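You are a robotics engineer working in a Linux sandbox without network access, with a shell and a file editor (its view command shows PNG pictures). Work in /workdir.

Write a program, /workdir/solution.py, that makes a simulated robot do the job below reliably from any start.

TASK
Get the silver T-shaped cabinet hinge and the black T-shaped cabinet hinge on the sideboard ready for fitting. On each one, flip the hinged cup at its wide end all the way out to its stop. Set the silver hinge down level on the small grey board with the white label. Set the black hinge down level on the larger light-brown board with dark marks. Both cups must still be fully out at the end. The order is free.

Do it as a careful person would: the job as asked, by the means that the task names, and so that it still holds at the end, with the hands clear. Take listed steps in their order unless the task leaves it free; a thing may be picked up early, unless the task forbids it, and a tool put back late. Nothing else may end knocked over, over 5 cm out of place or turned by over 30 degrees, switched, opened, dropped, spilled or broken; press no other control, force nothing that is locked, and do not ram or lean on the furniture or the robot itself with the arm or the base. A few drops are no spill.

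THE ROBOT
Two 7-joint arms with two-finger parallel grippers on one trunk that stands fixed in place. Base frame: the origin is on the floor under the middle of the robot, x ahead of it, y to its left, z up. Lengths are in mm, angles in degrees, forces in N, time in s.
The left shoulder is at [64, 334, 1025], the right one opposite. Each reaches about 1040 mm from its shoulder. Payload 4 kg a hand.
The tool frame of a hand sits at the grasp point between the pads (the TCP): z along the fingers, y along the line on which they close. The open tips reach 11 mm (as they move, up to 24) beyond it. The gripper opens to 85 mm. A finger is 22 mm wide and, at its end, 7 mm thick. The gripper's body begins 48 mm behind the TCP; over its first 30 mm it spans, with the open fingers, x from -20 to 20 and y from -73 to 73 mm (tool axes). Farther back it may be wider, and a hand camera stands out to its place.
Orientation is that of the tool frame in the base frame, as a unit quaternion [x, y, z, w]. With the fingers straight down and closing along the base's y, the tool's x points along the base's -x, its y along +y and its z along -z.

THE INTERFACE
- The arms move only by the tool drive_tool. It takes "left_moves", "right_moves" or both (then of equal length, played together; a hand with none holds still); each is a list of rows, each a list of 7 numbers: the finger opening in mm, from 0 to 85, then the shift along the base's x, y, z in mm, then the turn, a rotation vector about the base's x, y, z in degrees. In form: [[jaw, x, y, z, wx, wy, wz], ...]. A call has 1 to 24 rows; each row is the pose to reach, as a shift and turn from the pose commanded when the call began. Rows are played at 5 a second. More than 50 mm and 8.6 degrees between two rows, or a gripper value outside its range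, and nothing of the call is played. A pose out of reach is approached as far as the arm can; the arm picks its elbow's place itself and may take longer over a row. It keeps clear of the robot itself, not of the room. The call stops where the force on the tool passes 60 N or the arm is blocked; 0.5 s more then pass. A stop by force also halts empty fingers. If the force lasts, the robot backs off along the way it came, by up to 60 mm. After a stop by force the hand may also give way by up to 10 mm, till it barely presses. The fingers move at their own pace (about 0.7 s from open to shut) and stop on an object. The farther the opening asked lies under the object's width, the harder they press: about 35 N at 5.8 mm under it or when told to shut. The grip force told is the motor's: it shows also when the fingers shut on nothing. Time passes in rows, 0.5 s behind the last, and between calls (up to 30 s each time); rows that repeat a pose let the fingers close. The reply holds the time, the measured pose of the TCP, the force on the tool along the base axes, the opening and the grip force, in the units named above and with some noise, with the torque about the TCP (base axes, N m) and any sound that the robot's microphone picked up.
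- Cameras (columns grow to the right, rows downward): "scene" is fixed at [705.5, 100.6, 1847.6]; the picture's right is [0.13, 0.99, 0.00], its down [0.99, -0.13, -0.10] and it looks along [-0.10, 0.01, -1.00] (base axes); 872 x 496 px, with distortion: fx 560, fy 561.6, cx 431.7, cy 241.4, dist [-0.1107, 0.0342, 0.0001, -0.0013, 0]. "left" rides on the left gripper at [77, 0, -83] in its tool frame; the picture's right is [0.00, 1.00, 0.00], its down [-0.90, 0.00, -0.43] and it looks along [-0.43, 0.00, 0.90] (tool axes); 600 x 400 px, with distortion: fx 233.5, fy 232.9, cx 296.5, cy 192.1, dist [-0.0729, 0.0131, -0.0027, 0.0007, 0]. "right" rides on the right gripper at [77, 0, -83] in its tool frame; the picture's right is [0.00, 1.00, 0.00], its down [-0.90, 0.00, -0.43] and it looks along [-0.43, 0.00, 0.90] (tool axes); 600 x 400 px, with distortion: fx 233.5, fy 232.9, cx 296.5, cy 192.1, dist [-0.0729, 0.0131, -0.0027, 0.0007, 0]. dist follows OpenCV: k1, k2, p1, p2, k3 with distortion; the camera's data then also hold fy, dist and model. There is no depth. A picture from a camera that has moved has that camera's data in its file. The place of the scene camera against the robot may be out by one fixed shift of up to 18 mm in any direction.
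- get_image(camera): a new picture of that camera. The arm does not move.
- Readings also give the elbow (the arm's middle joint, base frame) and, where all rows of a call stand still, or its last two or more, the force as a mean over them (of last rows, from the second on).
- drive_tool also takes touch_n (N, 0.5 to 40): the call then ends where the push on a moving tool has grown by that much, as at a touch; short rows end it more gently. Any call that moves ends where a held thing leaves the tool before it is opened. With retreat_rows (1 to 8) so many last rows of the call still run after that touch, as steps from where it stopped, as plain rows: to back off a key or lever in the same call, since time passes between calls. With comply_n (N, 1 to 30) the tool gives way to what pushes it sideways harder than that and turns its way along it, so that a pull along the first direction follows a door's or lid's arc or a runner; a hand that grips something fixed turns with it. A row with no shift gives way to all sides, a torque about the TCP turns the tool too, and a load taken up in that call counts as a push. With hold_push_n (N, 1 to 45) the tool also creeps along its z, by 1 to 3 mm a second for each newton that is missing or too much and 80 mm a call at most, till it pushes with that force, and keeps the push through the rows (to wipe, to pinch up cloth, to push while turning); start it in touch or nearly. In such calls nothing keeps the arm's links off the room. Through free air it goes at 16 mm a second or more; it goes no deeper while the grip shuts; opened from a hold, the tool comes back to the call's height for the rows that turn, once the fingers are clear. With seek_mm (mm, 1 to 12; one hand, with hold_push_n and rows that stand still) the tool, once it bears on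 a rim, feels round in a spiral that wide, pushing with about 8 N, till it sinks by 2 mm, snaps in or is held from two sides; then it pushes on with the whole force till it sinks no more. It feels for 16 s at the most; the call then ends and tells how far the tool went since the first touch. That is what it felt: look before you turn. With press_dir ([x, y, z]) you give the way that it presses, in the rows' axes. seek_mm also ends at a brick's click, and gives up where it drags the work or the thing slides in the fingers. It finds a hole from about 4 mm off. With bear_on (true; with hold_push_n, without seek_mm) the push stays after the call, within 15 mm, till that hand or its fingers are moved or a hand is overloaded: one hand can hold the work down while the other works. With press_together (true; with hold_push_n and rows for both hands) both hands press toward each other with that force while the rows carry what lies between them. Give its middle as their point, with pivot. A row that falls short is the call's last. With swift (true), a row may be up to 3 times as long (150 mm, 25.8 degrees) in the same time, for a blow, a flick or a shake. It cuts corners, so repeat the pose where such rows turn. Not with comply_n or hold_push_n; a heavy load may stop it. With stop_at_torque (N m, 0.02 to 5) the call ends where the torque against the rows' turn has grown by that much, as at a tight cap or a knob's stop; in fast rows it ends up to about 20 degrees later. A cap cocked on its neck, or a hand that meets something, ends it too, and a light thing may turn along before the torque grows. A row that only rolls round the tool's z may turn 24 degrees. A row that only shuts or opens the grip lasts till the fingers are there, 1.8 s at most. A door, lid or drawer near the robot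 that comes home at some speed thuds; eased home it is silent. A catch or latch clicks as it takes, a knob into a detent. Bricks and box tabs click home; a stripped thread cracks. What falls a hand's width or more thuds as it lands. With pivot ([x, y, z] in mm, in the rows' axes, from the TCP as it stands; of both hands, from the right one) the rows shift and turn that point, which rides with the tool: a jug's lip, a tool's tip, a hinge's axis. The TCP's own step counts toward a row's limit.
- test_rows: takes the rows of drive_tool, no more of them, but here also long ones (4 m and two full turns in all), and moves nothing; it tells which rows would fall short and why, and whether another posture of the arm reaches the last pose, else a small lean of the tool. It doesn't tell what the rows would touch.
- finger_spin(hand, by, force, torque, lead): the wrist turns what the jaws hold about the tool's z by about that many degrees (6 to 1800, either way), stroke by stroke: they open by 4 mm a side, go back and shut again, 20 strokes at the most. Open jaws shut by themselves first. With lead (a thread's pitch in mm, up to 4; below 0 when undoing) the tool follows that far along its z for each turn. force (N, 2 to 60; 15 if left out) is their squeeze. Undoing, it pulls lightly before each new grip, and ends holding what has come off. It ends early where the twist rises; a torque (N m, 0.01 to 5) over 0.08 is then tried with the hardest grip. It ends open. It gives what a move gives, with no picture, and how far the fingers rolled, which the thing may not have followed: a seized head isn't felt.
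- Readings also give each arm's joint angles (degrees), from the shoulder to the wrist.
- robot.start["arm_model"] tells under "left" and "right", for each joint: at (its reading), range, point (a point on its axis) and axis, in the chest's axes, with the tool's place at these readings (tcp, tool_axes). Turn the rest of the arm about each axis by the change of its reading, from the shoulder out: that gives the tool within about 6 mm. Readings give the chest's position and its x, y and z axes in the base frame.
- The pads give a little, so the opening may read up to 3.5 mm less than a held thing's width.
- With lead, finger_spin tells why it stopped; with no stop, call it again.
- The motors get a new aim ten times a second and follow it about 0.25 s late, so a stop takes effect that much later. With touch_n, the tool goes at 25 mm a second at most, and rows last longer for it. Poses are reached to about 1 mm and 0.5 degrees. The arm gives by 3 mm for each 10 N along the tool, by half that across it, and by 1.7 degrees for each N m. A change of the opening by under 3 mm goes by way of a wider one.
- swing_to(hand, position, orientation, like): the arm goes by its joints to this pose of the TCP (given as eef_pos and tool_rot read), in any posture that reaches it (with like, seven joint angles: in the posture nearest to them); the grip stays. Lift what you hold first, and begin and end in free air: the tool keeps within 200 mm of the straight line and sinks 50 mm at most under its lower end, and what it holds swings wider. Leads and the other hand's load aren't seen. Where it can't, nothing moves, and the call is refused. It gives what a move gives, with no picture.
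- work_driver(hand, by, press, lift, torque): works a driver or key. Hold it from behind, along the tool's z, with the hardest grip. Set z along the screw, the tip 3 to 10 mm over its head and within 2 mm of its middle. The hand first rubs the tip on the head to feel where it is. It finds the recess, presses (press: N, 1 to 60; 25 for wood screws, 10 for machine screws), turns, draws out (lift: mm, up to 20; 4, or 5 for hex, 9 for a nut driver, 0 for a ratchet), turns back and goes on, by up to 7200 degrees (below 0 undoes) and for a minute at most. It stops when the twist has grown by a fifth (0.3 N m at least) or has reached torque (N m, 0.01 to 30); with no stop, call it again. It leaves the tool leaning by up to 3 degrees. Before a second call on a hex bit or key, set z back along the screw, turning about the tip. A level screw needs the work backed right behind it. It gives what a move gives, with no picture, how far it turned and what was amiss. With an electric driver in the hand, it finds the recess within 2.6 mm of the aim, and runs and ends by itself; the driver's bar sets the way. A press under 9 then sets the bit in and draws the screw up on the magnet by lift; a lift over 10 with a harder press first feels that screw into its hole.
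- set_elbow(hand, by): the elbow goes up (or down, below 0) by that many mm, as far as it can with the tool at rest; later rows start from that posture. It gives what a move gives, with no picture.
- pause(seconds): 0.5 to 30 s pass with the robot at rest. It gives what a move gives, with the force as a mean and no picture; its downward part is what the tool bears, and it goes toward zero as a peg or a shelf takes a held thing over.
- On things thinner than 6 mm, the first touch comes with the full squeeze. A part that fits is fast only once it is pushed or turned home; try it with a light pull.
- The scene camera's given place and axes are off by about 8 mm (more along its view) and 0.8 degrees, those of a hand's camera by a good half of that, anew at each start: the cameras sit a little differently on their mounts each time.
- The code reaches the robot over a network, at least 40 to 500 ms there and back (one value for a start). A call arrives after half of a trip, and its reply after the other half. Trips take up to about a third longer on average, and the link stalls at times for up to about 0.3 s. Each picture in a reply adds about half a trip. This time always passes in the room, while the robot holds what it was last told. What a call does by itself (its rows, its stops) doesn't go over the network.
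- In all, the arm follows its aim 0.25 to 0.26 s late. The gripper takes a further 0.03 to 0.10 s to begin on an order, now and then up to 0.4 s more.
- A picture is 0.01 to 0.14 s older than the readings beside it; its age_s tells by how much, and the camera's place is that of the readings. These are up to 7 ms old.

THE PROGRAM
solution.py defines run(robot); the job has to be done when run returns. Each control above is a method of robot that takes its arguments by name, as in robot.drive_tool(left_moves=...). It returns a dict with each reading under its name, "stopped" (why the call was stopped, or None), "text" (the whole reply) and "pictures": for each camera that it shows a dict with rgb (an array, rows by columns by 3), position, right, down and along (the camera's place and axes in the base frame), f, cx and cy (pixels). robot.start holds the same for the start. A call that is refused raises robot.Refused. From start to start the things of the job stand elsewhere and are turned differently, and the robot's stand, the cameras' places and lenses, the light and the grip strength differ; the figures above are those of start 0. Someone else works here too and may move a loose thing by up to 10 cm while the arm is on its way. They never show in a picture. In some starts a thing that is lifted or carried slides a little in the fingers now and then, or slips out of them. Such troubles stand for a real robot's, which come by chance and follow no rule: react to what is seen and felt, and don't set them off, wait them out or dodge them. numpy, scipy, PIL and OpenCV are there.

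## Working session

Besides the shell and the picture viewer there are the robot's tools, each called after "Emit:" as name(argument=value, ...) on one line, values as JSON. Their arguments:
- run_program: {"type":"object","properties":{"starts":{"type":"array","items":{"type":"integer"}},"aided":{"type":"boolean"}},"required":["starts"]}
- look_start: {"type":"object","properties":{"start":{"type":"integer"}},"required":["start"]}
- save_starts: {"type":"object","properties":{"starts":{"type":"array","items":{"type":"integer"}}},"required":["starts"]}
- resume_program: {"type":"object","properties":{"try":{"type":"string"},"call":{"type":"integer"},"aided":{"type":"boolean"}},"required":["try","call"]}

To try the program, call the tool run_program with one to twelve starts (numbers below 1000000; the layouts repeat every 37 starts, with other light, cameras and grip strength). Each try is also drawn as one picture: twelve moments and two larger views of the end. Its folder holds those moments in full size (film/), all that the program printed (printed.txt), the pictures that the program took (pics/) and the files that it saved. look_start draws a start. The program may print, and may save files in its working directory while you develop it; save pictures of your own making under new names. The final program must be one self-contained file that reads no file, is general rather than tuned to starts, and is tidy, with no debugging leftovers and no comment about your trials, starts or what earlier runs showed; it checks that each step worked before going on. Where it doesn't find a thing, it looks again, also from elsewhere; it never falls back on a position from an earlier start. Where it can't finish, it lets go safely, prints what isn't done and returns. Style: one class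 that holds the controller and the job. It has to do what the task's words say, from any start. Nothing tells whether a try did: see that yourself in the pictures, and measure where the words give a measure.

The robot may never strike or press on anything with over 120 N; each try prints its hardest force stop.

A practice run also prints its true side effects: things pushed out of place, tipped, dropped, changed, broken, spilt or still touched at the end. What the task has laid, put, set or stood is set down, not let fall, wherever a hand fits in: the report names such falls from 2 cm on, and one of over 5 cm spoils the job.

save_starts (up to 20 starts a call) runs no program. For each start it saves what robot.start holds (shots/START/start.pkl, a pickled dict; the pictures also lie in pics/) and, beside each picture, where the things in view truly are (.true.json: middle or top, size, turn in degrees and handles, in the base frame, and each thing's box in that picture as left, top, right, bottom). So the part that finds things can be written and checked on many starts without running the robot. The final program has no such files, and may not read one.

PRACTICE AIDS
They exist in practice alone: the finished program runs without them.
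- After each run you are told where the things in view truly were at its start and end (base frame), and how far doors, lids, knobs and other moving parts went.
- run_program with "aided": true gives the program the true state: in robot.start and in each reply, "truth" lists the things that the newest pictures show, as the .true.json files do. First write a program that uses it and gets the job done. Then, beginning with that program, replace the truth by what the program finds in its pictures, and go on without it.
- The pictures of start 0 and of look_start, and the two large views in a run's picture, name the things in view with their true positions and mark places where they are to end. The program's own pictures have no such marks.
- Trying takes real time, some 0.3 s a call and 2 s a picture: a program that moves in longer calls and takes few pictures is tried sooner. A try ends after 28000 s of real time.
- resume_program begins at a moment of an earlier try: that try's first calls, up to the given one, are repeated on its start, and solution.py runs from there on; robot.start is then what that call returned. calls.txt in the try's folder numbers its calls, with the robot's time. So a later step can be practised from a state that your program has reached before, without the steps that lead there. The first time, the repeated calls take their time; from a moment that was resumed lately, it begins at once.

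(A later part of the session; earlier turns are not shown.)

```bash
cd /workdir && ls -la . dev runs && wc -l main.py && cat main.py
```

```text
.:
total 68
drwxr-xr-x  8 agent agent  4096 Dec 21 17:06 .
drwxr-xr-x 22 root  root   4096 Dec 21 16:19 ..
drwxr-xr-x  2 agent agent  4096 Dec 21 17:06 dev
-rw-r--r--  1 agent agent 28338 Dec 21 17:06 main.py
drwxr-xr-x  2 agent agent  4096 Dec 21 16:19 pics
drwxr-xr-x  8 agent agent  4096 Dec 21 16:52 runs
drwxr-xr-x 22 agent agent  4096 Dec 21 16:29 shots
-rw-r--r--  1 agent agent  5034 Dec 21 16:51 solution.py
drwxr-xr-x  3 agent agent  4096 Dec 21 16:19 start0
drwxr-xr-x  2 agent agent  4096 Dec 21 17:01 tmp

dev:
total 44
drwxr-xr-x 2 agent agent 4096 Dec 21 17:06 .
drwxr-xr-x 8 agent agent 4096 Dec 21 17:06 ..
-rw-r--r-- 1 agent agent 3196 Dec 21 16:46 base.py
-rw-r--r-- 1 agent agent 1838 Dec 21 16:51 e1.py
-rw-r--r-- 1 agent agent 3853 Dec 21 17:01 geo.py
-rw-r--r-- 1 agent agent 1107 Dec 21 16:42 kin.py
-rw-r--r-- 1 agent agent 1007 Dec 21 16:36 mont.py
-rw-r--r-- 1 agent agent 1132 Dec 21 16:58 t1.py
-rw-r--r-- 1 agent agent 2161 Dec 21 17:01 t2.py
-rw-r--r-- 1 agent agent  431 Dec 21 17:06 t3.py
-rw-r--r-- 1 agent agent 1091 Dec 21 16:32 vis.py

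runs:
total 32
drwxr-xr-x 8 agent agent 4096 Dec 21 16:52 .
drwxr-xr-x 8 agent agent 4096 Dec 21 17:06 ..
drwxr-xr-x 4 agent agent 4096 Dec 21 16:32 002_start0
drwxr-xr-x 4 agent agent 4096 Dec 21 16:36 003_start0
drwxr-xr-x 3 agent agent 4096 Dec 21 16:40 004_start0
drwxr-xr-x 4 agent agent 4096 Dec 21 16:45 005_start0
drwxr-xr-x 4 agent agent 4096 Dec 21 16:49 006_start0
drwxr-xr-x 4 agent agent 4096 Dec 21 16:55 007_start0
583 main.py
"""Flip the cups of two cabinet hinges out to their stops and set each hinge on its board.

The scene camera finds the things roughly. The hand cameras, calibrated on their own fingers,
measure them by fitting their outlines. A cup is flipped by gripping the ends of its flange and
turning it about its pivot in strokes, while the sideboard holds up the tail of the bar. The hinge
is then carried low by its bar and set down by touch. Each step is checked by a new look.

Lengths are in mm and angles in degrees. A pose is a 4 x 4 matrix. The state of a thing is
(x, y, z, yaw, pitch, roll, cup angle); its origin lies under its middle, and the x axis of a
hinge runs from the cup to the tail.
"""
from itertools import islice, product
from types import SimpleNamespace

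import cv2
import numpy as np
from scipy.optimize import least_squares
from scipy.spatial.transform import Rotation

SIDES = {"left": 1, "right": -1}
BOARD_OF = {"silver hinge": "grey board", "black hinge": "brown board"}
BOARD_SIZE = {"grey board": (100, 80, 18), "brown board": (200, 140, 20)}
THINGS = (*BOARD_SIZE, *BOARD_OF)
USUAL_TOP = 920.0  # first guess at the height of a sideboard, measured before anything is touched
CLUTTER_HEIGHT = 45.0  # assumed for whatever else lies on it

PIVOT = np.array([-31.0, 0.0, 14.0])
CUP_STOP = 100.0
FLANGE_WIDTH, BAR_WIDTH = 62.0, 17.0

WIDE, FLANGE_GAP = 85.0, 75.0  # finger openings
TIP_CLEARANCE = 3.0
FAR, NEAR, HOVER = 155.0, 90.0, 70.0  # heights of the two looks and of the approach
CAMERA_MOUNT = np.array([77.0, 0.0, -83.0])
# Edges of the open gripper that its camera sees against the background, in the tool frame: one
# half, in order along the outline.
GRIPPER_EDGES = np.array([
    [[11.0, 48.9, 1.5], [11.0, 48.9, 6.3]],
    [[11.0, 48.3, 7.4], [11.0, 42.5, 7.4]],
    [[4.0, 42.5, 10.7], [-6.0, 42.5, 10.7]],
    [[-10.3, 42.5, 0.0], [-10.3, 42.5, -24.0]],
    [[9.4, 15.0, -48.0], [9.4, 8.5, -48.0]],
    [[9.0, 6.8, -48.0], [5.9, 1.0, -48.0]],
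])

MAP_CORNER, MAP_CELL, MAP_SHAPE = np.array([-100.0, -1000.0]), 2.0, (700, 1000)
JOINT_RESERVE = np.array([[6, 6], [6, 6], [6, 6], [18, 6], [6, 6], [5, 5], [7, 7]])


def frame(x=0.0, y=0.0, z=0.0, yaw=0.0, pitch=0.0, roll=0.0):
    """The pose with this place and these angles; arrays give a stack of poses."""
    values = np.stack(np.broadcast_arrays(x, y, z, yaw, pitch, roll), -1).astype(float)
    flat = values.reshape(-1, 6)
    poses = np.tile(np.eye(4), (len(flat), 1, 1))
    poses[:, :3, :3] = Rotation.from_euler("ZYX", flat[:, 3:], degrees=True).as_matrix()
    poses[:, :3, 3] = flat[:, :3]
    return poses.reshape(*values.shape[:-1], 4, 4)


def moved(pose, points):
    return points @ np.swapaxes(pose[..., :3, :3], -1, -2) + pose[..., None, :3, 3]


def turn_between(first, second):
    """The rotation vector, in base axes, that turns one pose into another."""
    turn = second[..., :3, :3] @ np.swapaxes(first[..., :3, :3], -1, -2)
    return Rotation.from_matrix(turn).as_rotvec(degrees=True)


def turned(vector):
    return Rotation.from_rotvec(vector, degrees=True).as_matrix()


def wrapped(angle):
    return (angle + 180.0) % 360.0 - 180.0


def heading(vector):
    return np.degrees(np.arctan2(vector[..., 1], vector[..., 0]))


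def box(xs, ys, zs):
    return np.array(list(product(xs, ys, zs)), float)


def about_pivot(angle):
    return frame(*PIVOT, pitch=angle) @ frame(*-PIVOT)


def solids_of(name, state):
    """The convex parts of a thing, each as its corners in the base frame."""
    if name in BOARD_SIZE:
        length, width, height = BOARD_SIZE[name]
        parts = [box((-length / 2, length / 2), (-width / 2, width / 2), (height,))]
    else:
        around = np.radians(np.arange(0, 360, 22.5))
        cup = np.array([(-40 + 17 * np.cos(a), 17 * np.sin(a), z)
                        for a in around for z in (1, 11.3)])
        flange = box((-54.8, -31.2), (-31, 31), (11.5, 13.2))
        swing = about_pivot(state[6])
        parts = [box((-19, 45), (-8, 8), (4, 13.3)), box((-36, -7), (-5.5, 5.5), (12, 16)),
                 moved(swing, cup), moved(swing, flange)]
    pose = frame(*state[:6])
    return [moved(pose, part) for part in parts]


def tip_reach(gap):
    """How far the finger tips stand beyond the TCP at this opening."""
    link = 57.15
    return 24.4 - link + np.sqrt(link ** 2 - (gap / 2 - 5) ** 2)


def hand_boxes(gap):
    """Extents in the tool frame: pads, their backs and links, then body, wrist and camera."""
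    half, tip = gap / 2, tip_reach(gap)
    boxes = []
    for side in (-1, 1):
        boxes += [((-11, 11), (side * half, side * (half + 7)), (tip - 38, tip)),
                  ((-9, 9), (side * (half + 7), side * (half + 13)), (tip - 38, tip - 12)),
                  ((-20, 20), (side * half * 0.4, side * max(half + 31, 52)), (-70, tip - 40))]
    return boxes + [((-22, 22), (-40, 40), (-80, -48)), ((-46, 46), (-46, 46), (-300, -80)),
                    ((40, 105), (-28, 28), (-130, -65))]


def hand_skin(gap):
    """Points all over the outside of a hand, in the tool frame."""
    points = []
    for extents in hand_boxes(gap):
        step = 6 if np.ptp(extents[1]) < 10 else 14
        ticks = [np.linspace(a, b, int(abs(b - a) / step) + 2) for a, b in extents]
        grid = box(*ticks)
        points.append(grid[(np.isclose(grid, grid[0]) | np.isclose(grid, grid[-1])).any(1)])
    return np.vstack(points)


def rays(view, points):
    """Points of the base frame as directions of an ideal pinhole camera."""
    local = (points - view.eye) @ view.axes.T
    return local[..., :2] / np.maximum(local[..., 2:], 1.0)


def pixels(view, points):
    x, y = np.moveaxis(np.clip(rays(view, points), -2, 2), -1, 0)
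    k1, k2, p1, p2, k3 = view.dist
    r = x * x + y * y
    radial = 1 + r * (k1 + r * (k2 + r * k3))
    bent = np.stack([x * radial + 2 * p1 * x * y + p2 * (r + 2 * x * x),
                     y * radial + 2 * p2 * x * y + p1 * (r + 2 * y * y)], -1)
    return bent * view.focal + view.centre


def sample(image, places):
    """Image values at a two-dimensional array of (column, row) places."""
    return cv2.remap(image, places.astype(np.float32), None, cv2.INTER_LINEAR,
                     borderMode=cv2.BORDER_REPLICATE)


def hull_order(flat):
    return cv2.convexHull((flat * 1000).astype(np.float32), returnPoints=False).ravel()


def covered(view, points, solids):
    """Which points lie, for this camera, within the outline of one of the solids."""
    flat = rays(view, points)
    result = np.zeros(flat.shape[:-1], bool)
    for solid in solids:
        corners = rays(view, solid)
        corners = corners[hull_order(corners)]
        inward = (np.roll(corners, -1, 0) - corners) @ np.array([[0, 1], [-1, 0]])
        result |= (flat @ inward.T > (corners * inward).sum(1)).all(-1)
    return result


def in_sight(view, points, covers=()):
    places = pixels(view, points)
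    inside = ((places > 3) & (places < np.array(view.tint.shape[1::-1]) - 4)).all(-1)
    return inside & ~covered(view, points, [*view.gripper, *covers])


def outline(view, solids, step):
    """Points along the joint outline of some solids, and their directions along it.

    Both are given as weights on the stacked corners, so that they follow a change of state.
    """
    corners = np.vstack(solids)
    unit, first, places, directions = np.eye(len(corners)), 0, [], []
    for solid in solids:
        order = first + hull_order(rays(view, solid))
        order = np.append(order, order[0])
        flat = rays(view, corners[order]) * np.linalg.norm(solid[0] - view.eye)
        way = np.append(0, np.cumsum(np.linalg.norm(np.diff(flat, axis=0), axis=1)))
        index = np.interp(np.arange(step / 2, way[-1], step), way, np.arange(len(way)))
        side, share = index.astype(int), (index % 1)[:, None]
        start, end = unit[order[side]], unit[order[side + 1]]
        weights = start * (1 - share) + end * share
        free = ~covered(view, weights @ corners, [s for s in solids if s is not solid])
        places.append(weights[free])
        directions.append((end - start)[free])
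        first += len(solid)
    return np.vstack(places), np.vstack(directions)


def outward(along):
    """Unit normals of an outline that runs clockwise in a picture."""
    return along[:, ::-1] * (1, -1) / np.maximum(np.linalg.norm(along, axis=1), 1e-9)[:, None]


def likeness(name, tint):
    """From 0 to 1, how well the tint (lightness and warmth against the table) suits a thing."""
    light, warmth = tint[..., 0], tint[..., 1]
    if name == "brown board":
        return np.clip((warmth - 0.06) / 0.2, 0, 1)
    if name == "black hinge":
        return np.clip((-light - 0.45 - warmth) / 0.7, 0, 1)
    return np.clip((-warmth - 0.02) / 0.17, 0, 1) * np.clip((light + 1.2) / 0.4, 0, 1)


def best_steps(strength, offsets):
    """Place and strength of the best edge on each search line; nearer edges are preferred."""
    best = (strength * np.exp(-0.5 * (offsets / offsets[-1]) ** 2)).argmax(1)
    return offsets[best], strength[np.arange(len(best)), best]


class HingeJob:
    def __init__(self, robot):
        self.robot = robot
        self.reading = robot.start
        self.chains = {hand: self.read_chain(hand) for hand in SIDES}
        self.jaws = dict.fromkeys(SIDES, WIDE)
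        self.parked = set()
        self.mounts = {}  # corrections of the hand cameras' mounts
        self.top = USUAL_TOP
        self.things = {}
        self.bare = self.clutter = self.beyond = None  # maps of the sideboard
        self.scene_shift = np.zeros(3)
        self.at_stop = set()  # hinges whose cup was pressed to its stop and not disturbed since
        self.failures = []  # hands and poses that did not work
        self.used_spots = []

    # Kinematics

    def read_chain(self, hand):
        model = self.robot.start["arm_model"][hand]
        chest = np.eye(4)
        chest[:3, :3] = np.transpose(self.robot.start["chest axes"])
        chest[:3, 3] = self.robot.start["chest position"]
        tool = frame(*model["tcp"])
        tool[:3, :3] = Rotation.from_matrix(np.transpose(model["tool_axes"])).as_matrix()
        axes = np.array(model["axis"]) @ chest[:3, :3].T
        points = moved(chest, np.array(model["point"]))
        return SimpleNamespace(
            at=np.array(model["at"]), range=np.array(model["range"]), tool=chest @ tool,
            axes=axes / np.linalg.norm(axes, axis=1)[:, None], points=points, shoulder=points[1],
            length=np.linalg.norm(np.diff(points[[1, 3, 5]], axis=0), axis=1).sum(),
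            wrist=np.linalg.norm(points[5] - (chest @ tool)[:3, 3]))

    def forward(self, hand, joints):
        """Tool poses, joint axes and joint points for a stack of postures."""
        chain = self.chains[hand]
        carried = np.tile(np.eye(4), (len(joints), 1, 1))
        axes, points = [], []
        for axis, point, change in zip(chain.axes, chain.points, (joints - chain.at).T):
            axes.append(carried[:, :3, :3] @ axis)
            points.append(carried[:, :3, :3] @ point + carried[:, :3, 3])
            carried[:, :3, :3] = carried[:, :3, :3] @ turned(np.outer(change, axis))
            carried[:, :3, 3] = points[-1] - carried[:, :3, :3] @ point
        return carried @ chain.tool, np.stack(axes, 1), np.stack(points, 1)

    def solve(self, hand, joints, poses, rounds):
        """Postures that reach the poses with the least motion, their errors and their elbows."""
        lever = 300.0
        for _ in range(rounds):
            tools, axes, points = self.forward(hand, joints)
            error = np.c_[poses[:, :3, 3] - tools[:, :3, 3],
                          lever * np.radians(turn_between(tools, poses))]
            rates = np.concatenate([np.cross(axes, tools[:, None, :3, 3] - points), lever * axes], 2)
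            gram = np.swapaxes(rates, 1, 2) @ rates + 15.0 ** 2 * np.eye(6)
            change = np.degrees(rates @ np.linalg.solve(gram, error[..., None]))[..., 0]
            joints = joints + change / np.maximum(1, np.abs(change).max(1, keepdims=True) / 25)
        return joints, np.linalg.norm(error, axis=1), points[:, 3]

    def postures(self, hand, poses, swivel):
        """Elbow-up postures for the poses, with the elbow leaning outward by about swivel."""
        chain, side = self.chains[hand], SIDES[hand]
        wrists = poses[:, :3, 3] - chain.wrist * poses[:, :3, 2]
        joints = np.tile([0.0, 25.0, 0.0, 75.0, 0.0, 75.0, 0.0], (len(poses), 1))
        joints[:, 0] = (heading(wrists - chain.shoulder) + side * swivel) * chain.axes[0, 2]
        joints[:, 2] = 1.3 * swivel * side * chain.axes[0, 2] * -np.sign(chain.axes[2, 2])
        tools, axes, _ = self.forward(hand, joints)
        joints[:, 6] = (turn_between(tools, poses) * axes[:, 6]).sum(1)
        return wrapped(self.solve(hand, joints, poses, 12)[0])

    def strain(self, hand, joints, paths):
        """How near the arm comes to its limits along each path; infinite where it fails."""
        limits = self.chains[hand].range + JOINT_RESERVE * (1, -1)
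        room = np.full(joints.shape, np.inf)
        sound = np.ones(len(joints), bool)
        for poses in np.swapaxes(paths, 0, 1):
            joints, error, elbows = self.solve(hand, joints, poses, 4)
            room = np.minimum(room, np.minimum(joints - limits[:, 0], limits[:, 1] - joints))
            sound &= (error < 3) & (elbows[:, 2] > self.top + 170) & (np.abs(joints[:, 5]) > 10)
        return np.where(sound & (room > 0).all(1), np.maximum(20 - room, 0).sum(1), np.inf)

    def stretch(self, hand, poses):
        """The share of the arm's length that the poses take."""
        chain = self.chains[hand]
        wrists = poses[..., :3, 3] - chain.wrist * poses[..., :3, 2]
        return np.linalg.norm(wrists - chain.shoulder, axis=-1) / chain.length

    # Motion

    def tool(self, hand):
        pose = frame(*self.reading[hand + "_eef_pos"])
        pose[:3, :3] = Rotation.from_quat(self.reading[hand + "_tool_rot"]).as_matrix()
        return pose

    def gap(self, hand):
        return self.reading[hand + "_finger_gap"]

    def rows(self, hand, poses):
        here = self.tool(hand)
        return [[float(v) for v in (self.jaws[hand], *(pose - here)[:3, 3],
                                    *turn_between(here, pose))] for pose in poses]

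    def drive(self, hand, *poses, pace=40.0, twist=7.0, **options):
        """Move through the poses. True if the hand got to the last one with no stop."""
        steps, last = [], self.tool(hand)
        for pose in poses:
            shift, turn = (pose - last)[:3, 3], turn_between(last, pose)
            count = int(max(np.linalg.norm(shift) / pace, np.linalg.norm(turn) / twist)) + 1
            for share in np.arange(1, count + 1) / count:
                steps.append(frame(*(last[:3, 3] + share * shift)))
                steps[-1][:3, :3] = turned(share * turn) @ last[:3, :3]
            last = pose
        for first in range(0, len(steps), 22):
            chunk = steps[first:first + 22]
            rows = {hand + "_moves": self.rows(hand, chunk)}
            self.reading = self.robot.drive_tool(**rows, **options)
            if self.reading["stopped"] or not self.is_at(hand, chunk[-1]):
                return False
        return True

    def is_at(self, hand, pose):
        here = self.tool(hand)
        return (np.linalg.norm((pose - here)[:3, 3]) < 5
                and np.linalg.norm(turn_between(here, pose)) < 3)

    def set_jaw(self, hand, opening):
        self.jaws[hand] = opening
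        rows = [[float(opening)] + [0.0] * 6] * 3
        self.reading = self.robot.drive_tool(**{hand + "_moves": rows})

    def grips(self, hand, width):
        return abs(self.gap(hand) - width) < 4 and self.reading[hand + "_grasp_force"] > 5

    def rise(self, hand):
        """Bring an empty hand up to where it can swing freely: up first, then inward."""
        for inward in (0.0, 0.8, 2.0):
            here = self.tool(hand)
            missing = self.top + FAR - here[2, 3]
            if missing < 10:
                return
            back = (self.chains[hand].shoulder - here[:3, 3])[:2]
            back *= inward * missing / np.linalg.norm(back)
            self.drive(hand, frame(*back, missing) @ here)
        if self.tool(hand)[2, 3] < self.top + FAR - 30:
            raise RuntimeError(f"the {hand} hand cannot rise")

    def swing(self, hand, pose, joints):
        self.rise(hand)
        if self.gap(hand) < WIDE - 2:
            self.set_jaw(hand, WIDE)
        try:
            self.reading = self.robot.swing_to(
                hand=hand, position=pose[:3, 3].tolist(), like=joints.tolist(),
                orientation=Rotation.from_matrix(pose[:3, :3]).as_quat().tolist())
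        except self.robot.Refused:
            return False
        return self.is_at(hand, pose)

    def park(self, hand):
        """Put a hand out to its own side, clear of the other arm and of the scene camera's view."""
        if hand in self.parked:
            return
        x, y, _ = self.chains[hand].shoulder
        for bearing in SIDES[hand] * np.array([80.0, 60.0, 40.0]):
            pose = frame(x, y, self.top + 280, bearing) @ frame(330, roll=180)
            if self.swing(hand, pose, self.postures(hand, pose[None], 0)[0]):
                self.parked.add(hand)
                return
        raise RuntimeError(f"the {hand} hand cannot be moved aside")

    def take_up(self, plan):
        """Bring the plan's hand to the first pose of its path, the other hand out of the way."""
        for hand in SIDES:
            if hand != plan.hand:
                self.park(hand)
        self.parked.discard(plan.hand)
        if self.swing(plan.hand, plan.path[0], plan.joints):
            rows = {plan.hand + "_moves": self.rows(plan.hand, plan.path[1:])}
            if "fall short" not in self.robot.test_rows(**rows)["text"]:
                return True
        self.failures.append((plan.hand, plan.key))
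        return False

    # Vision

    def picture(self, camera):
        """A new picture with its camera's data; its colours are lightness, warmth and green."""
        if camera in SIDES:
            self.reading = self.robot.pause(seconds=0.5)
        return self.read_view(camera, self.robot.get_image(camera=camera)["pictures"][camera])

    def read_view(self, camera, shot):
        rgb = cv2.GaussianBlur(shot["rgb"].astype(np.float32), (0, 0), 0.6)
        mix = np.array([[1 / 3, 1 / 3, 1 / 3], [1, 0, -1], [-0.5, 1, -0.5]], np.float32)
        view = SimpleNamespace(
            eye=np.array(shot["position"]) + self.scene_shift, gripper=[], dist=shot["dist"],
            axes=np.array([shot["right"], shot["down"], shot["along"]]),
            focal=np.array([shot["f"], shot["fy"]]), centre=np.array([shot["cx"], shot["cy"]]),
            tint=np.log(rgb + 6) @ mix.T)
        if camera in SIDES:
            tool = self.tool(camera)
            view.eye, view.axes = CAMERA_MOUNT, view.axes @ tool[:3, :3]
            if camera not in self.mounts and self.gap(camera) > WIDE - 2:
                self.calibrate(camera, view)
            view = self.remounted(view, self.mounts.get(camera, np.zeros(6)))
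            view.eye, view.axes = moved(tool, view.eye)[0], view.axes @ tool[:3, :3].T
            view.gripper = [moved(tool, box(*np.sort(extents) + (-1.5, 1.5)))
                            for extents in hand_boxes(self.gap(camera))[:-2]]
        view.tint = view.tint - self.table_tint(view)
        return view

    @staticmethod
    def remounted(view, change):
        return SimpleNamespace(**{**vars(view), "eye": view.eye + change[:3],
                                  "axes": view.axes @ turned(change[3:]).T})

    def calibrate(self, hand, view):
        """Find how a hand camera really sits, from the dark outline of its open gripper."""
        edges = np.vstack([GRIPPER_EDGES, GRIPPER_EDGES[:, ::-1] * (1, -1, 1)])
        share = np.linspace(0, 1, 6)[:, None, None]
        points = (edges[:, 0] * (1 - share) + edges[:, 1] * share).reshape(-1, 3)
        along = np.tile(edges[:, 0] - edges[:, 1], (len(share), 1))
        normals = outward(pixels(view, points + along / 100) - pixels(view, points))
        light = np.exp(view.tint[..., 0])
        light = np.minimum(light / np.percentile(light, 60), 1)
        shifts = box(*[np.arange(-12, 12.1, 1.2)] * 3)
        places = pixels(view, points - shifts[:, None])
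        contrast = sample(light, places + 2.5 * normals) - sample(light, places - 2.5 * normals)
        change = np.append(shifts[contrast.mean(1).argmax()], np.zeros(3))
        spread = np.array([6, 6, 6, 0.4, 0.4, 0.4])
        for reach in (4, 2):
            offsets = np.arange(-reach, reach + 0.01, 0.1)
            places = pixels(self.remounted(view, change), points)
            lines = places[:, None] + offsets[:, None] * normals[:, None]
            rise = (sample(light, lines + 0.8 * normals[:, None])
                    - sample(light, lines - 0.8 * normals[:, None]))
            offset, strength = best_steps(rise, offsets)
            found, weight = places + offset[:, None] * normals, strength > 0.12

            def misfit(change):
                miss = ((pixels(self.remounted(view, change), points) - found) * normals).sum(1)
                return np.append(miss * weight, 0.7 * change / spread)

            change = least_squares(misfit, change, loss="soft_l1", f_scale=0.4).x
        if np.mean(weight & (np.abs(misfit(change)[:-6]) < 0.8)) > 0.7:
            self.mounts[hand] = change

    def map_points(self, stride=1):
        cells = np.moveaxis(np.indices(MAP_SHAPE), 0, -1)[::stride, ::stride]
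        return np.dstack([MAP_CORNER + MAP_CELL * cells, np.full(cells.shape[:2], self.top)])

    def table_tint(self, view):
        """The sideboard's colour in this picture: the commonest one among light places."""
        points = self.map_points(4)
        wanted = in_sight(view, points)
        if self.bare is not None and (wanted & self.bare[::4, ::4]).sum() > 50:
            wanted &= self.bare[::4, ::4]
        tints = sample(view.tint, pixels(view, points))[wanted]
        weight = np.exp(2 * tints[:, 0])
        counts, bins = np.histogram(tints[:, 1], np.arange(-1, 1.5, 0.01), weights=weight)
        commonest = bins[np.convolve(counts, np.hanning(9), "same").argmax()]
        return np.median(tints[np.abs(tints[:, 1] - commonest) < 0.06], axis=0)

    def covers(self, name):
        """The solids that may hide a thing: hinges may lie over boards."""
        hinges = [h for h in BOARD_OF if h in self.things and name in BOARD_SIZE]
        return [solid for hinge in hinges for solid in solids_of(hinge, self.things[hinge])]

    def search(self, name, view, guess, radius, yaws, cups):
        """The state within a radius of the guess whose outline suits the picture best."""
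        size = max(BOARD_SIZE.get(name, (100,)))
        cell = max(size / 60, np.linalg.norm(view.eye - guess[:3]) / view.focal[0])
        level = guess[2] + (BOARD_SIZE[name][2] if name in BOARD_SIZE else 12)
        half = int(0.7 * size / cell)
        span = half + int(radius / cell)
        grid = np.moveaxis(np.indices((2 * span + 1,) * 2), 0, -1) - span
        points = np.dstack([guess[:2] + cell * grid, np.full(grid.shape[:2], level)])
        tint = sample(view.tint, pixels(view, points))
        seen = in_sight(view, points, self.covers(name)).astype(np.uint8)
        seen = cv2.erode(seen, np.ones((5, 5), np.uint8))
        steps = np.gradient(cv2.GaussianBlur(likeness(name, tint), (0, 0), 1.3))
        slope = np.gradient(tint[..., 0])
        slope = (slope[0] + 1j * slope[1]) ** 2
        slope = slope / (np.abs(slope) + 0.06 ** 2)
        grain = [cv2.GaussianBlur(np.float32(part), (0, 0), 1.0) for part in (slope.real, slope.imag)]
        evidence = np.float32(np.dstack([-3.5 * steps[0], -3.5 * steps[1], *grain]) * seen[..., None])
        best = (-np.inf, guess)
        for yaw, cup in product(yaws, cups):
            state = np.array([*guess[:3], yaw, *guess[4:6], cup])
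            solids = solids_of(name, state)
            weights, directions = outline(view, solids, 1.5 * cell)
            ends = np.stack([weights, weights + directions / 100]) @ np.vstack(solids) - view.eye
            flat = view.eye[:2] + ends[..., :2] * (level - view.eye[2]) / ends[..., 2:]
            normals = -outward(flat[1] - flat[0])
            doubled = 0.6 * (normals @ (1, 1j)) ** 2
            cells = np.clip(np.rint((flat[0] - guess[:2]) / cell).astype(int) + half, 0, 2 * half)
            stencil = np.zeros((2 * half + 1, 2 * half + 1, 4), np.float32)
            np.add.at(stencil, tuple(cells.T), np.c_[normals, doubled.real, doubled.imag])
            scores = cv2.matchTemplate(evidence, stencil, cv2.TM_CCORR) / len(cells)
            peak = np.unravel_index(scores.argmax(), scores.shape)
            state[:2] += cell * (np.array(peak) + half - span)
            best = max(best, (scores[peak], state), key=lambda entry: entry[0])
        return best

    def fit(self, name, view, state, spread):
        """Pull a thing's outline onto the picture's edges.

        spread tells how far each entry of the state may be out. Returns the state, the share of
        the visible outline that lies on edges, and the share of the outline that is visible.
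        """
        prior, free = state.copy(), np.flatnonzero(spread)
        like = likeness(name, view.tint)
        for reach in (5, 3, 2):
            solids = solids_of(name, state)
            corners = np.vstack(solids)
            weights, directions = outline(view, solids, 3.0)
            visible = in_sight(view, weights @ corners, self.covers(name))
            if visible.sum() < 20:
                return state, 0.0, visible.mean()
            weights, directions = weights[visible], directions[visible]
            places = pixels(view, weights @ corners)
            normals = outward(pixels(view, (weights + directions / 100) @ corners) - places)
            offsets = np.arange(-reach, reach + 0.01, 0.25)
            lines = places[:, None] + offsets[:, None] * normals[:, None]
            inner, outer = lines - normals[:, None], lines + normals[:, None]
            shade = np.abs(sample(view.tint, inner) - sample(view.tint, outer))[..., 0]
            change = sample(like, inner) - sample(like, outer)
            offset, strength = best_steps(change + 0.8 * np.tanh(shade / 0.5), offsets)
            found, trust = places + offset[:, None] * normals, np.clip(strength / 0.5, 0, 1)

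            def misfit(values):
                state = prior.copy()
                state[free] = values
                miss = pixels(view, weights @ np.vstack(solids_of(name, state))) - found
                return np.append((miss * normals).sum(1) * trust, (state - prior)[free] / spread[free])

            result = least_squares(misfit, state[free], loss="cauchy", f_scale=0.3 * reach, xtol=1e-5)
            state = prior.copy()
            state[free] = result.x
        on_edge = (np.abs(result.fun[:len(trust)]) < 1.3 * trust) & (strength > 0.2)
        return state, on_edge.mean(), visible.mean()

    def map_sideboard(self, view):
        """Mark the bare top, the other things on it, and all that lies beyond its edges."""
        points = self.map_points()
        tint = cv2.GaussianBlur(sample(view.tint, pixels(view, points)), (0, 0), 1.5)
        light, warmth, green = np.moveaxis(tint, -1, 0)
        wood = (light > -0.75) & (warmth > -0.11) & (warmth < 0.2) & (np.abs(green) < 0.05)
        wood = cv2.morphologyEx(np.uint8(wood & in_sight(view, points)), cv2.MORPH_OPEN, self.disc(14))
        _, labels, stats, _ = cv2.connectedComponentsWithStats(wood)
        if len(stats) < 2:
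            raise RuntimeError("the sideboard is not in view")
        wood = labels == 1 + stats[1:, cv2.CC_STAT_AREA].argmax()
        top = cv2.fillConvexPoly(np.zeros(MAP_SHAPE, np.uint8),
                                 cv2.convexHull(cv2.findNonZero(np.uint8(wood))), 1) > 0
        self.bare, self.beyond, self.clutter = wood, ~top, top & ~wood

    @staticmethod
    def disc(radius):
        size = 2 * int(round(radius / MAP_CELL)) + 1
        return cv2.getStructuringElement(cv2.MORPH_ELLIPSE, (size, size))
```

```bash
cd /workdir && cat dev/base.py dev/e1.py dev/t3.py dev/vis.py dev/mont.py; ls shots/0 shots/0/pics; cat shots/0/pics/000_scene.true.json | head -80
```

```text
import numpy as np, cv2, pickle
from scipy.spatial.transform import Rotation as Rot

def down(yaw, pitch=0.0):
    """fingers down; tool x along heading yaw; pitch about tool y"""
    c,s=np.cos(np.radians(yaw)),np.sin(np.radians(yaw))
    x=np.array([c,s,0.]); z=np.array([0,0,-1.]); y=np.cross(z,x)
    return Rot.from_matrix(np.c_[x,y,z])*Rot.from_euler('y',pitch,degrees=True)

class Base:
    def __init__(s, robot):
        s.r=robot; s.last=robot.start
        s.pos={h:np.array(robot.start[h+'_eef_pos'],float) for h in('left','right')}
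        s.rot={h:Rot.from_quat(robot.start[h+'_tool_rot']) for h in('left','right')}
        s.jaw={h:min(85.,max(0,robot.start[h+'_finger_gap'])) for h in('left','right')}
        s.n=0
    def move(s,h,p=None,R=None,jaw=None,step=45,astep=8,hold=0,**kw):
        p=s.pos[h] if p is None else np.array(p,float); R=s.rot[h] if R is None else R
        jaw=s.jaw[h] if jaw is None else jaw
        while True:
            d=p-s.pos[h]; w=(R*s.rot[h].inv()).as_rotvec(degrees=True)
            n=max(1,int(np.ceil(max(np.linalg.norm(d)/step,np.linalg.norm(w)/astep))))
            m=min(n,24-hold)
            rows=[[jaw,*(d*i/n),*(w*i/n)] for i in range(1,m+1)]
            if m==n: rows+= [rows[-1]]*hold
            rows=[[float(v) for v in r] for r in rows]
            o=s.r.drive_tool(**{h+'_moves':rows},**kw); s.last=o
            s.jaw[h]=jaw
            if 'out of reach' in o['text']: raise RuntimeError(o['text'])
            if o['stopped']:
                print('STOP',o['stopped'])
                s.pos[h]=np.array(o[h+'_eef_pos'],float); s.rot[h]=Rot.from_quat(o[h+'_tool_rot']); return o
            s.pos[h]=s.pos[h]+d*m/n; s.rot[h]=Rot.from_rotvec(w*m/n,degrees=True)*s.rot[h]
            if m==n: return o
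    def snap(s,cam,tag=''):
        o=s.r.get_image(camera=cam); o['last']={k:v for k,v in s.last.items() if k!='pictures'}
        pickle.dump(o,open(f'snap{s.n:02d}_{cam}{tag}.pkl','wb')); s.n+=1
        return o
    def arc(s,h,P,axis,deg,n=None,hold=0,shift=(0,0,0),**kw):
        n=n or int(np.ceil(abs(deg)/5)); rows=[]
        for i in range(1,n+1):
            w=np.array(axis)*deg*i/n; R=Rot.from_rotvec(w,degrees=True)
            p=P+R.apply(s.pos[h]-P)+np.array(shift)*i/n
            rows.append([float(v) for v in (s.jaw[h],*(p-s.pos[h]),*w)])
        rows+=[rows[-1]]*hold
        o=s.r.drive_tool(**{h+'_moves':rows},**kw); s.last=o
        if o['stopped']:
            print('STOP',o['stopped'])
            s.pos[h]=np.array(o[h+'_eef_pos'],float); s.rot[h]=Rot.from_quat(o[h+'_tool_rot']); return o
        s.pos[h]=p; s.rot[h]=R*s.rot[h]
        return o
    def rep(s,h,tag,o=None,cam=None):
        o=o or s.last
        extra=[l for l in o['text'].split('\n') if not l.startswith(('left','right','chest','t:'))]
        print(tag,'pos',o[h+'_eef_pos'],'F',o[h+'_contact_force'],'M',o[h+'_moment'],'gap',o[h+'_finger_gap'],o[h+'_grasp_force'],extra)
        if cam:
            o=s.r.get_image(camera=cam)
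            print('     ',[(t['centre'],t.get('now',t.get('tilt')),t.get('pivot',t.get('yaw'))) for t in o['truth'] if 'hinge' in t['name'] and np.linalg.norm(np.array(t['centre'])-s.pos[h])<120])
def run(robot):
    b=Base(robot)
    c=np.array([558,193,927.]); yaw=-19
    u=np.array([np.cos(np.radians(yaw)),np.sin(np.radians(yaw)),0]); v=np.array([-u[1],u[0],0]); Z=np.array([0,0,1.])
    P=c-44*u; P[2]=934
    h='left'
    def T(t): return Rot.from_rotvec(t*v,degrees=True)*down(yaw)
    def rep(tag):
        o=b.last; F=np.array(o.get(h+'_mean force',o[h+'_contact_force'])); M=np.array(o[h+'_moment']); p=np.array(o[h+'_eef_pos'])
        Mp=M+np.cross((p-P)/1000,F)
        t=robot.get_image(camera='right')['truth']
        print(tag,'Fz %.1f Fu %.1f Mv %.2f Mp %.2f gap %.1f %.0f'%(F[2],F@u,M@v,Mp@v,o[h+'_finger_gap'],o[h+'_grasp_force']),[(x.get('now',x.get('tilt')),x.get('pivot',x.get('yaw'))) for x in t if 'hinge' in x['name'] and np.linalg.norm(np.array(x['centre'])-P)<90], o['stopped'])
    b.move(h,P+[0,0,200],down(-100)); b.move(h,P+[0,0,100],down(yaw),jaw=76)
    Ro=Rot.from_rotvec(u*35,degrees=True)*down(yaw-90)
    b.move('right',P-v*150+Z*150,Ro)
    b.move('right',P-v*120+Z*50,Ro)
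    def mid(a): a=np.radians(a); return P+12*(-u*np.cos(a)+Z*np.sin(a))
    for a0,t0,sw in ((0,-25,45),(43,-25,45),(86,-20,8)):
        R=T(t0); z=R.apply([0,0,1])
        tcp=mid(a0)-z*(18-(6 if a0==0 else 12))
        if a0==0: b.move(h,tcp+Z*40,R)
        b.move(h,tcp,R,hold=2); rep('at')
        b.move(h,jaw=0,hold=5); rep('grip')
        b.arc(h,P,v,sw,hold=3,shift=Z*2); rep('arc')
        if a0<80:
            b.move(h,jaw=76,hold=4); rep('open')
    for k in range(10):
        b.arc(h,P+2*Z,v,2.5,hold=3); rep(f'arc{k}')
    b.move(h,jaw=76,hold=4); rep('open')
    b.move(h,b.pos[h]+Z*60+u*20,T(0),jaw=85); rep('up'); b.snap(h)
    b.move(h,P+Z*70-u*20,T(0)); b.snap(h)
    b.move(h,P+Z*70+u*20,T(-25)); b.snap(h)
    b.move(h,P+Z*60,down(yaw-90)); b.snap(h)
    b.move(h,P+Z*60,down(yaw-90,-25)); b.snap(h)
import sys,pickle,json,time; sys.path.insert(0,'.')
from main import *
np.set_printoptions(precision=2,suppress=True,linewidth=200)
class R: pass
ms=[]
for i in range(20):
    r=R(); r.start=pickle.load(open(f'shots/{i}/start.pkl','rb')); j=HingeJob(r)
    for h in SIDES: j.read_view(h,r.start['pictures'][h])
    print(i,j.mounts); ms+=list(j.mounts.values())
print(np.mean(ms,0),np.std(ms,0),len(ms), np.load('tmp/m0.npy')[:6])
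import numpy as np, cv2, pickle, json
def load(png):
    p=json.load(open(png.replace('.png','.json'))); p['rgb']=cv2.imread(png)[:,:,::-1].copy(); return p
def proj(p,X):
    X=np.asarray(X,float); d=X-np.array(p['position'])
    z=d@np.array(p['along']); x=d@np.array(p['right'])/z; y=d@np.array(p['down'])/z
    k1,k2,p1,p2,k3=p['dist']; r=x*x+y*y; f=1+k1*r+k2*r*r+k3*r**3
    return np.stack([p['cx']+p['f']*(x*f+2*p1*x*y+p2*(r+2*x*x)), p['cy']+p['fy']*(y*f+p1*(r+2*y*y)+2*p2*x*y)],-1)
def ortho(p,o,u,v,ur,vr,res=0.1,grid=5):
    a=np.arange(ur[0],ur[1],res); b=np.arange(vr[1],vr[0],-res)
    A,B=np.meshgrid(a,b)
    X=np.array(o)+A[...,None]*u+B[...,None]*v
    q=proj(p,X).astype(np.float32)
    im=cv2.remap(p['rgb'],q[...,0],q[...,1],cv2.INTER_CUBIC)[:,:,::-1].copy()
    if grid:
        for x in range(int(np.ceil(ur[0]/grid))*grid,ur[1],grid):
            for y in range(int(np.ceil(vr[0]/grid))*grid,vr[1],grid):
                cv2.circle(im,(int((x-ur[0])/res),int((vr[1]-y)/res)),2 if (x==0 or y==0) else 1,(0,0,255) if x%10==0 and y%10==0 else (255,0,0),-1)
    return im
import sys,cv2,glob,numpy as np
def mont(fs,cols=3,out='tmp/a.png',scale=1.0,crop=None):
    ims=[]
    for f in fs:
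        im=cv2.imread(f)
        if crop: im=im[crop[1]:crop[3],crop[0]:crop[2]]
        im=cv2.resize(im,None,fx=scale,fy=scale,interpolation=cv2.INTER_CUBIC if scale>1 else cv2.INTER_AREA)
        cv2.putText(im,f.split('/')[-1],(3,14),0,0.5,(0,255,255),1); ims.append(im)
    H=max(i.shape[0] for i in ims); W=max(i.shape[1] for i in ims)
    ims=[cv2.copyMakeBorder(i,0,H-i.shape[0],0,W-i.shape[1],0) for i in ims]
    while len(ims)%cols: ims.append(np.zeros_like(ims[0]))
    cv2.imwrite(out,np.vstack([np.hstack(ims[j:j+cols]) for j in range(0,len(ims),cols)]))
if __name__=='__main__':
    import argparse
    a=argparse.ArgumentParser(); a.add_argument('f',nargs='+'); a.add_argument('-c',type=int,default=3); a.add_argument('-s',type=float,default=1); a.add_argument('-k',type=int,nargs=4); a.add_argument('-o',default='tmp/a.png')
    a=a.parse_args(); mont(a.f,a.c,a.o,a.s,a.k)
shots/0:
pics
start.pkl

shots/0/pics:
000_left.json
000_left.png
000_left.true.json
000_right.json
000_right.png
000_right.true.json
000_scene.json
000_scene.png
000_scene.true.json
{"time_s": 0.0, "things": [{"name": "cup hinge cup", "centre": [508.0, 210.0, 927.0], "moves": "turns", "axis": [0.32, 0.95, 0.0], "pivot": [516.0, 207.0, 934.0], "now": -0.0, "shut_open": [0.0, 100.0], "box": [457, 158, 496, 183]}, {"name": "cup hinge", "centre": [558.0, 193.0, 927.0], "size": [66.0, 17.0, 15.0], "yaw": -19.0, "tilt": 0, "foot_top_z": [920.0, 935.0], "box": [462, 172, 480, 223]}, {"name": "board coupon", "centre": [663.0, 57.0, 929.0], "size": [100.0, 80.0, 18.0], "yaw": -49.0, "tilt": 0, "foot_top_z": [920.0, 938.0], "box": [356, 237, 434, 316]}, {"name": "cup hinge cup", "centre": [650.0, -53.0, 927.0], "moves": "turns", "axis": [0.82, 0.57, 0.0], "pivot": [655.0, -60.0, 934.0], "now": -0.0, "shut_open":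 [0.0, 100.0], "box": [312, 256, 347, 295]}, {"name": "cup hinge", "centre": [681.0, -96.0, 927.0], "size": [66.0, 17.0, 15.0], "yaw": -55.0, "tilt": 0, "foot_top_z": [920.0, 935.0], "box": [286, 276, 328, 315]}, {"name": "rough beech front", "centre": [785.0, 295.0, 930.0], "size": [200.0, 140.0, 20.0], "yaw": -37.0, "tilt": 0, "foot_top_z": [920.0, 940.0], "box": [483, 257, 619, 410]}]}
```

View /workdir/start0/pics/000_scene.png

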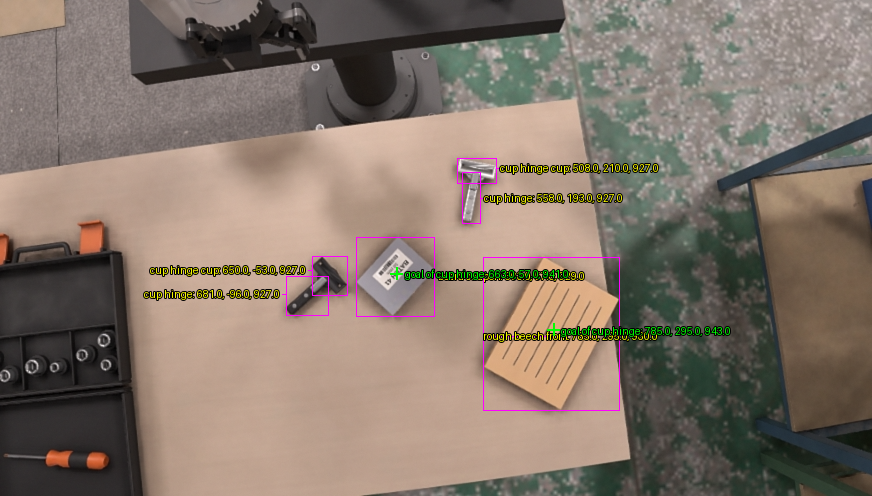

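```bash
cd /workdir && python3 dev/mont.py $(for i in $(seq 0 19); do echo shots/$i/pics/000_scene.png; done) -c 4 -s 0.55 -o tmp/a.png
```

```text
(no output)
```

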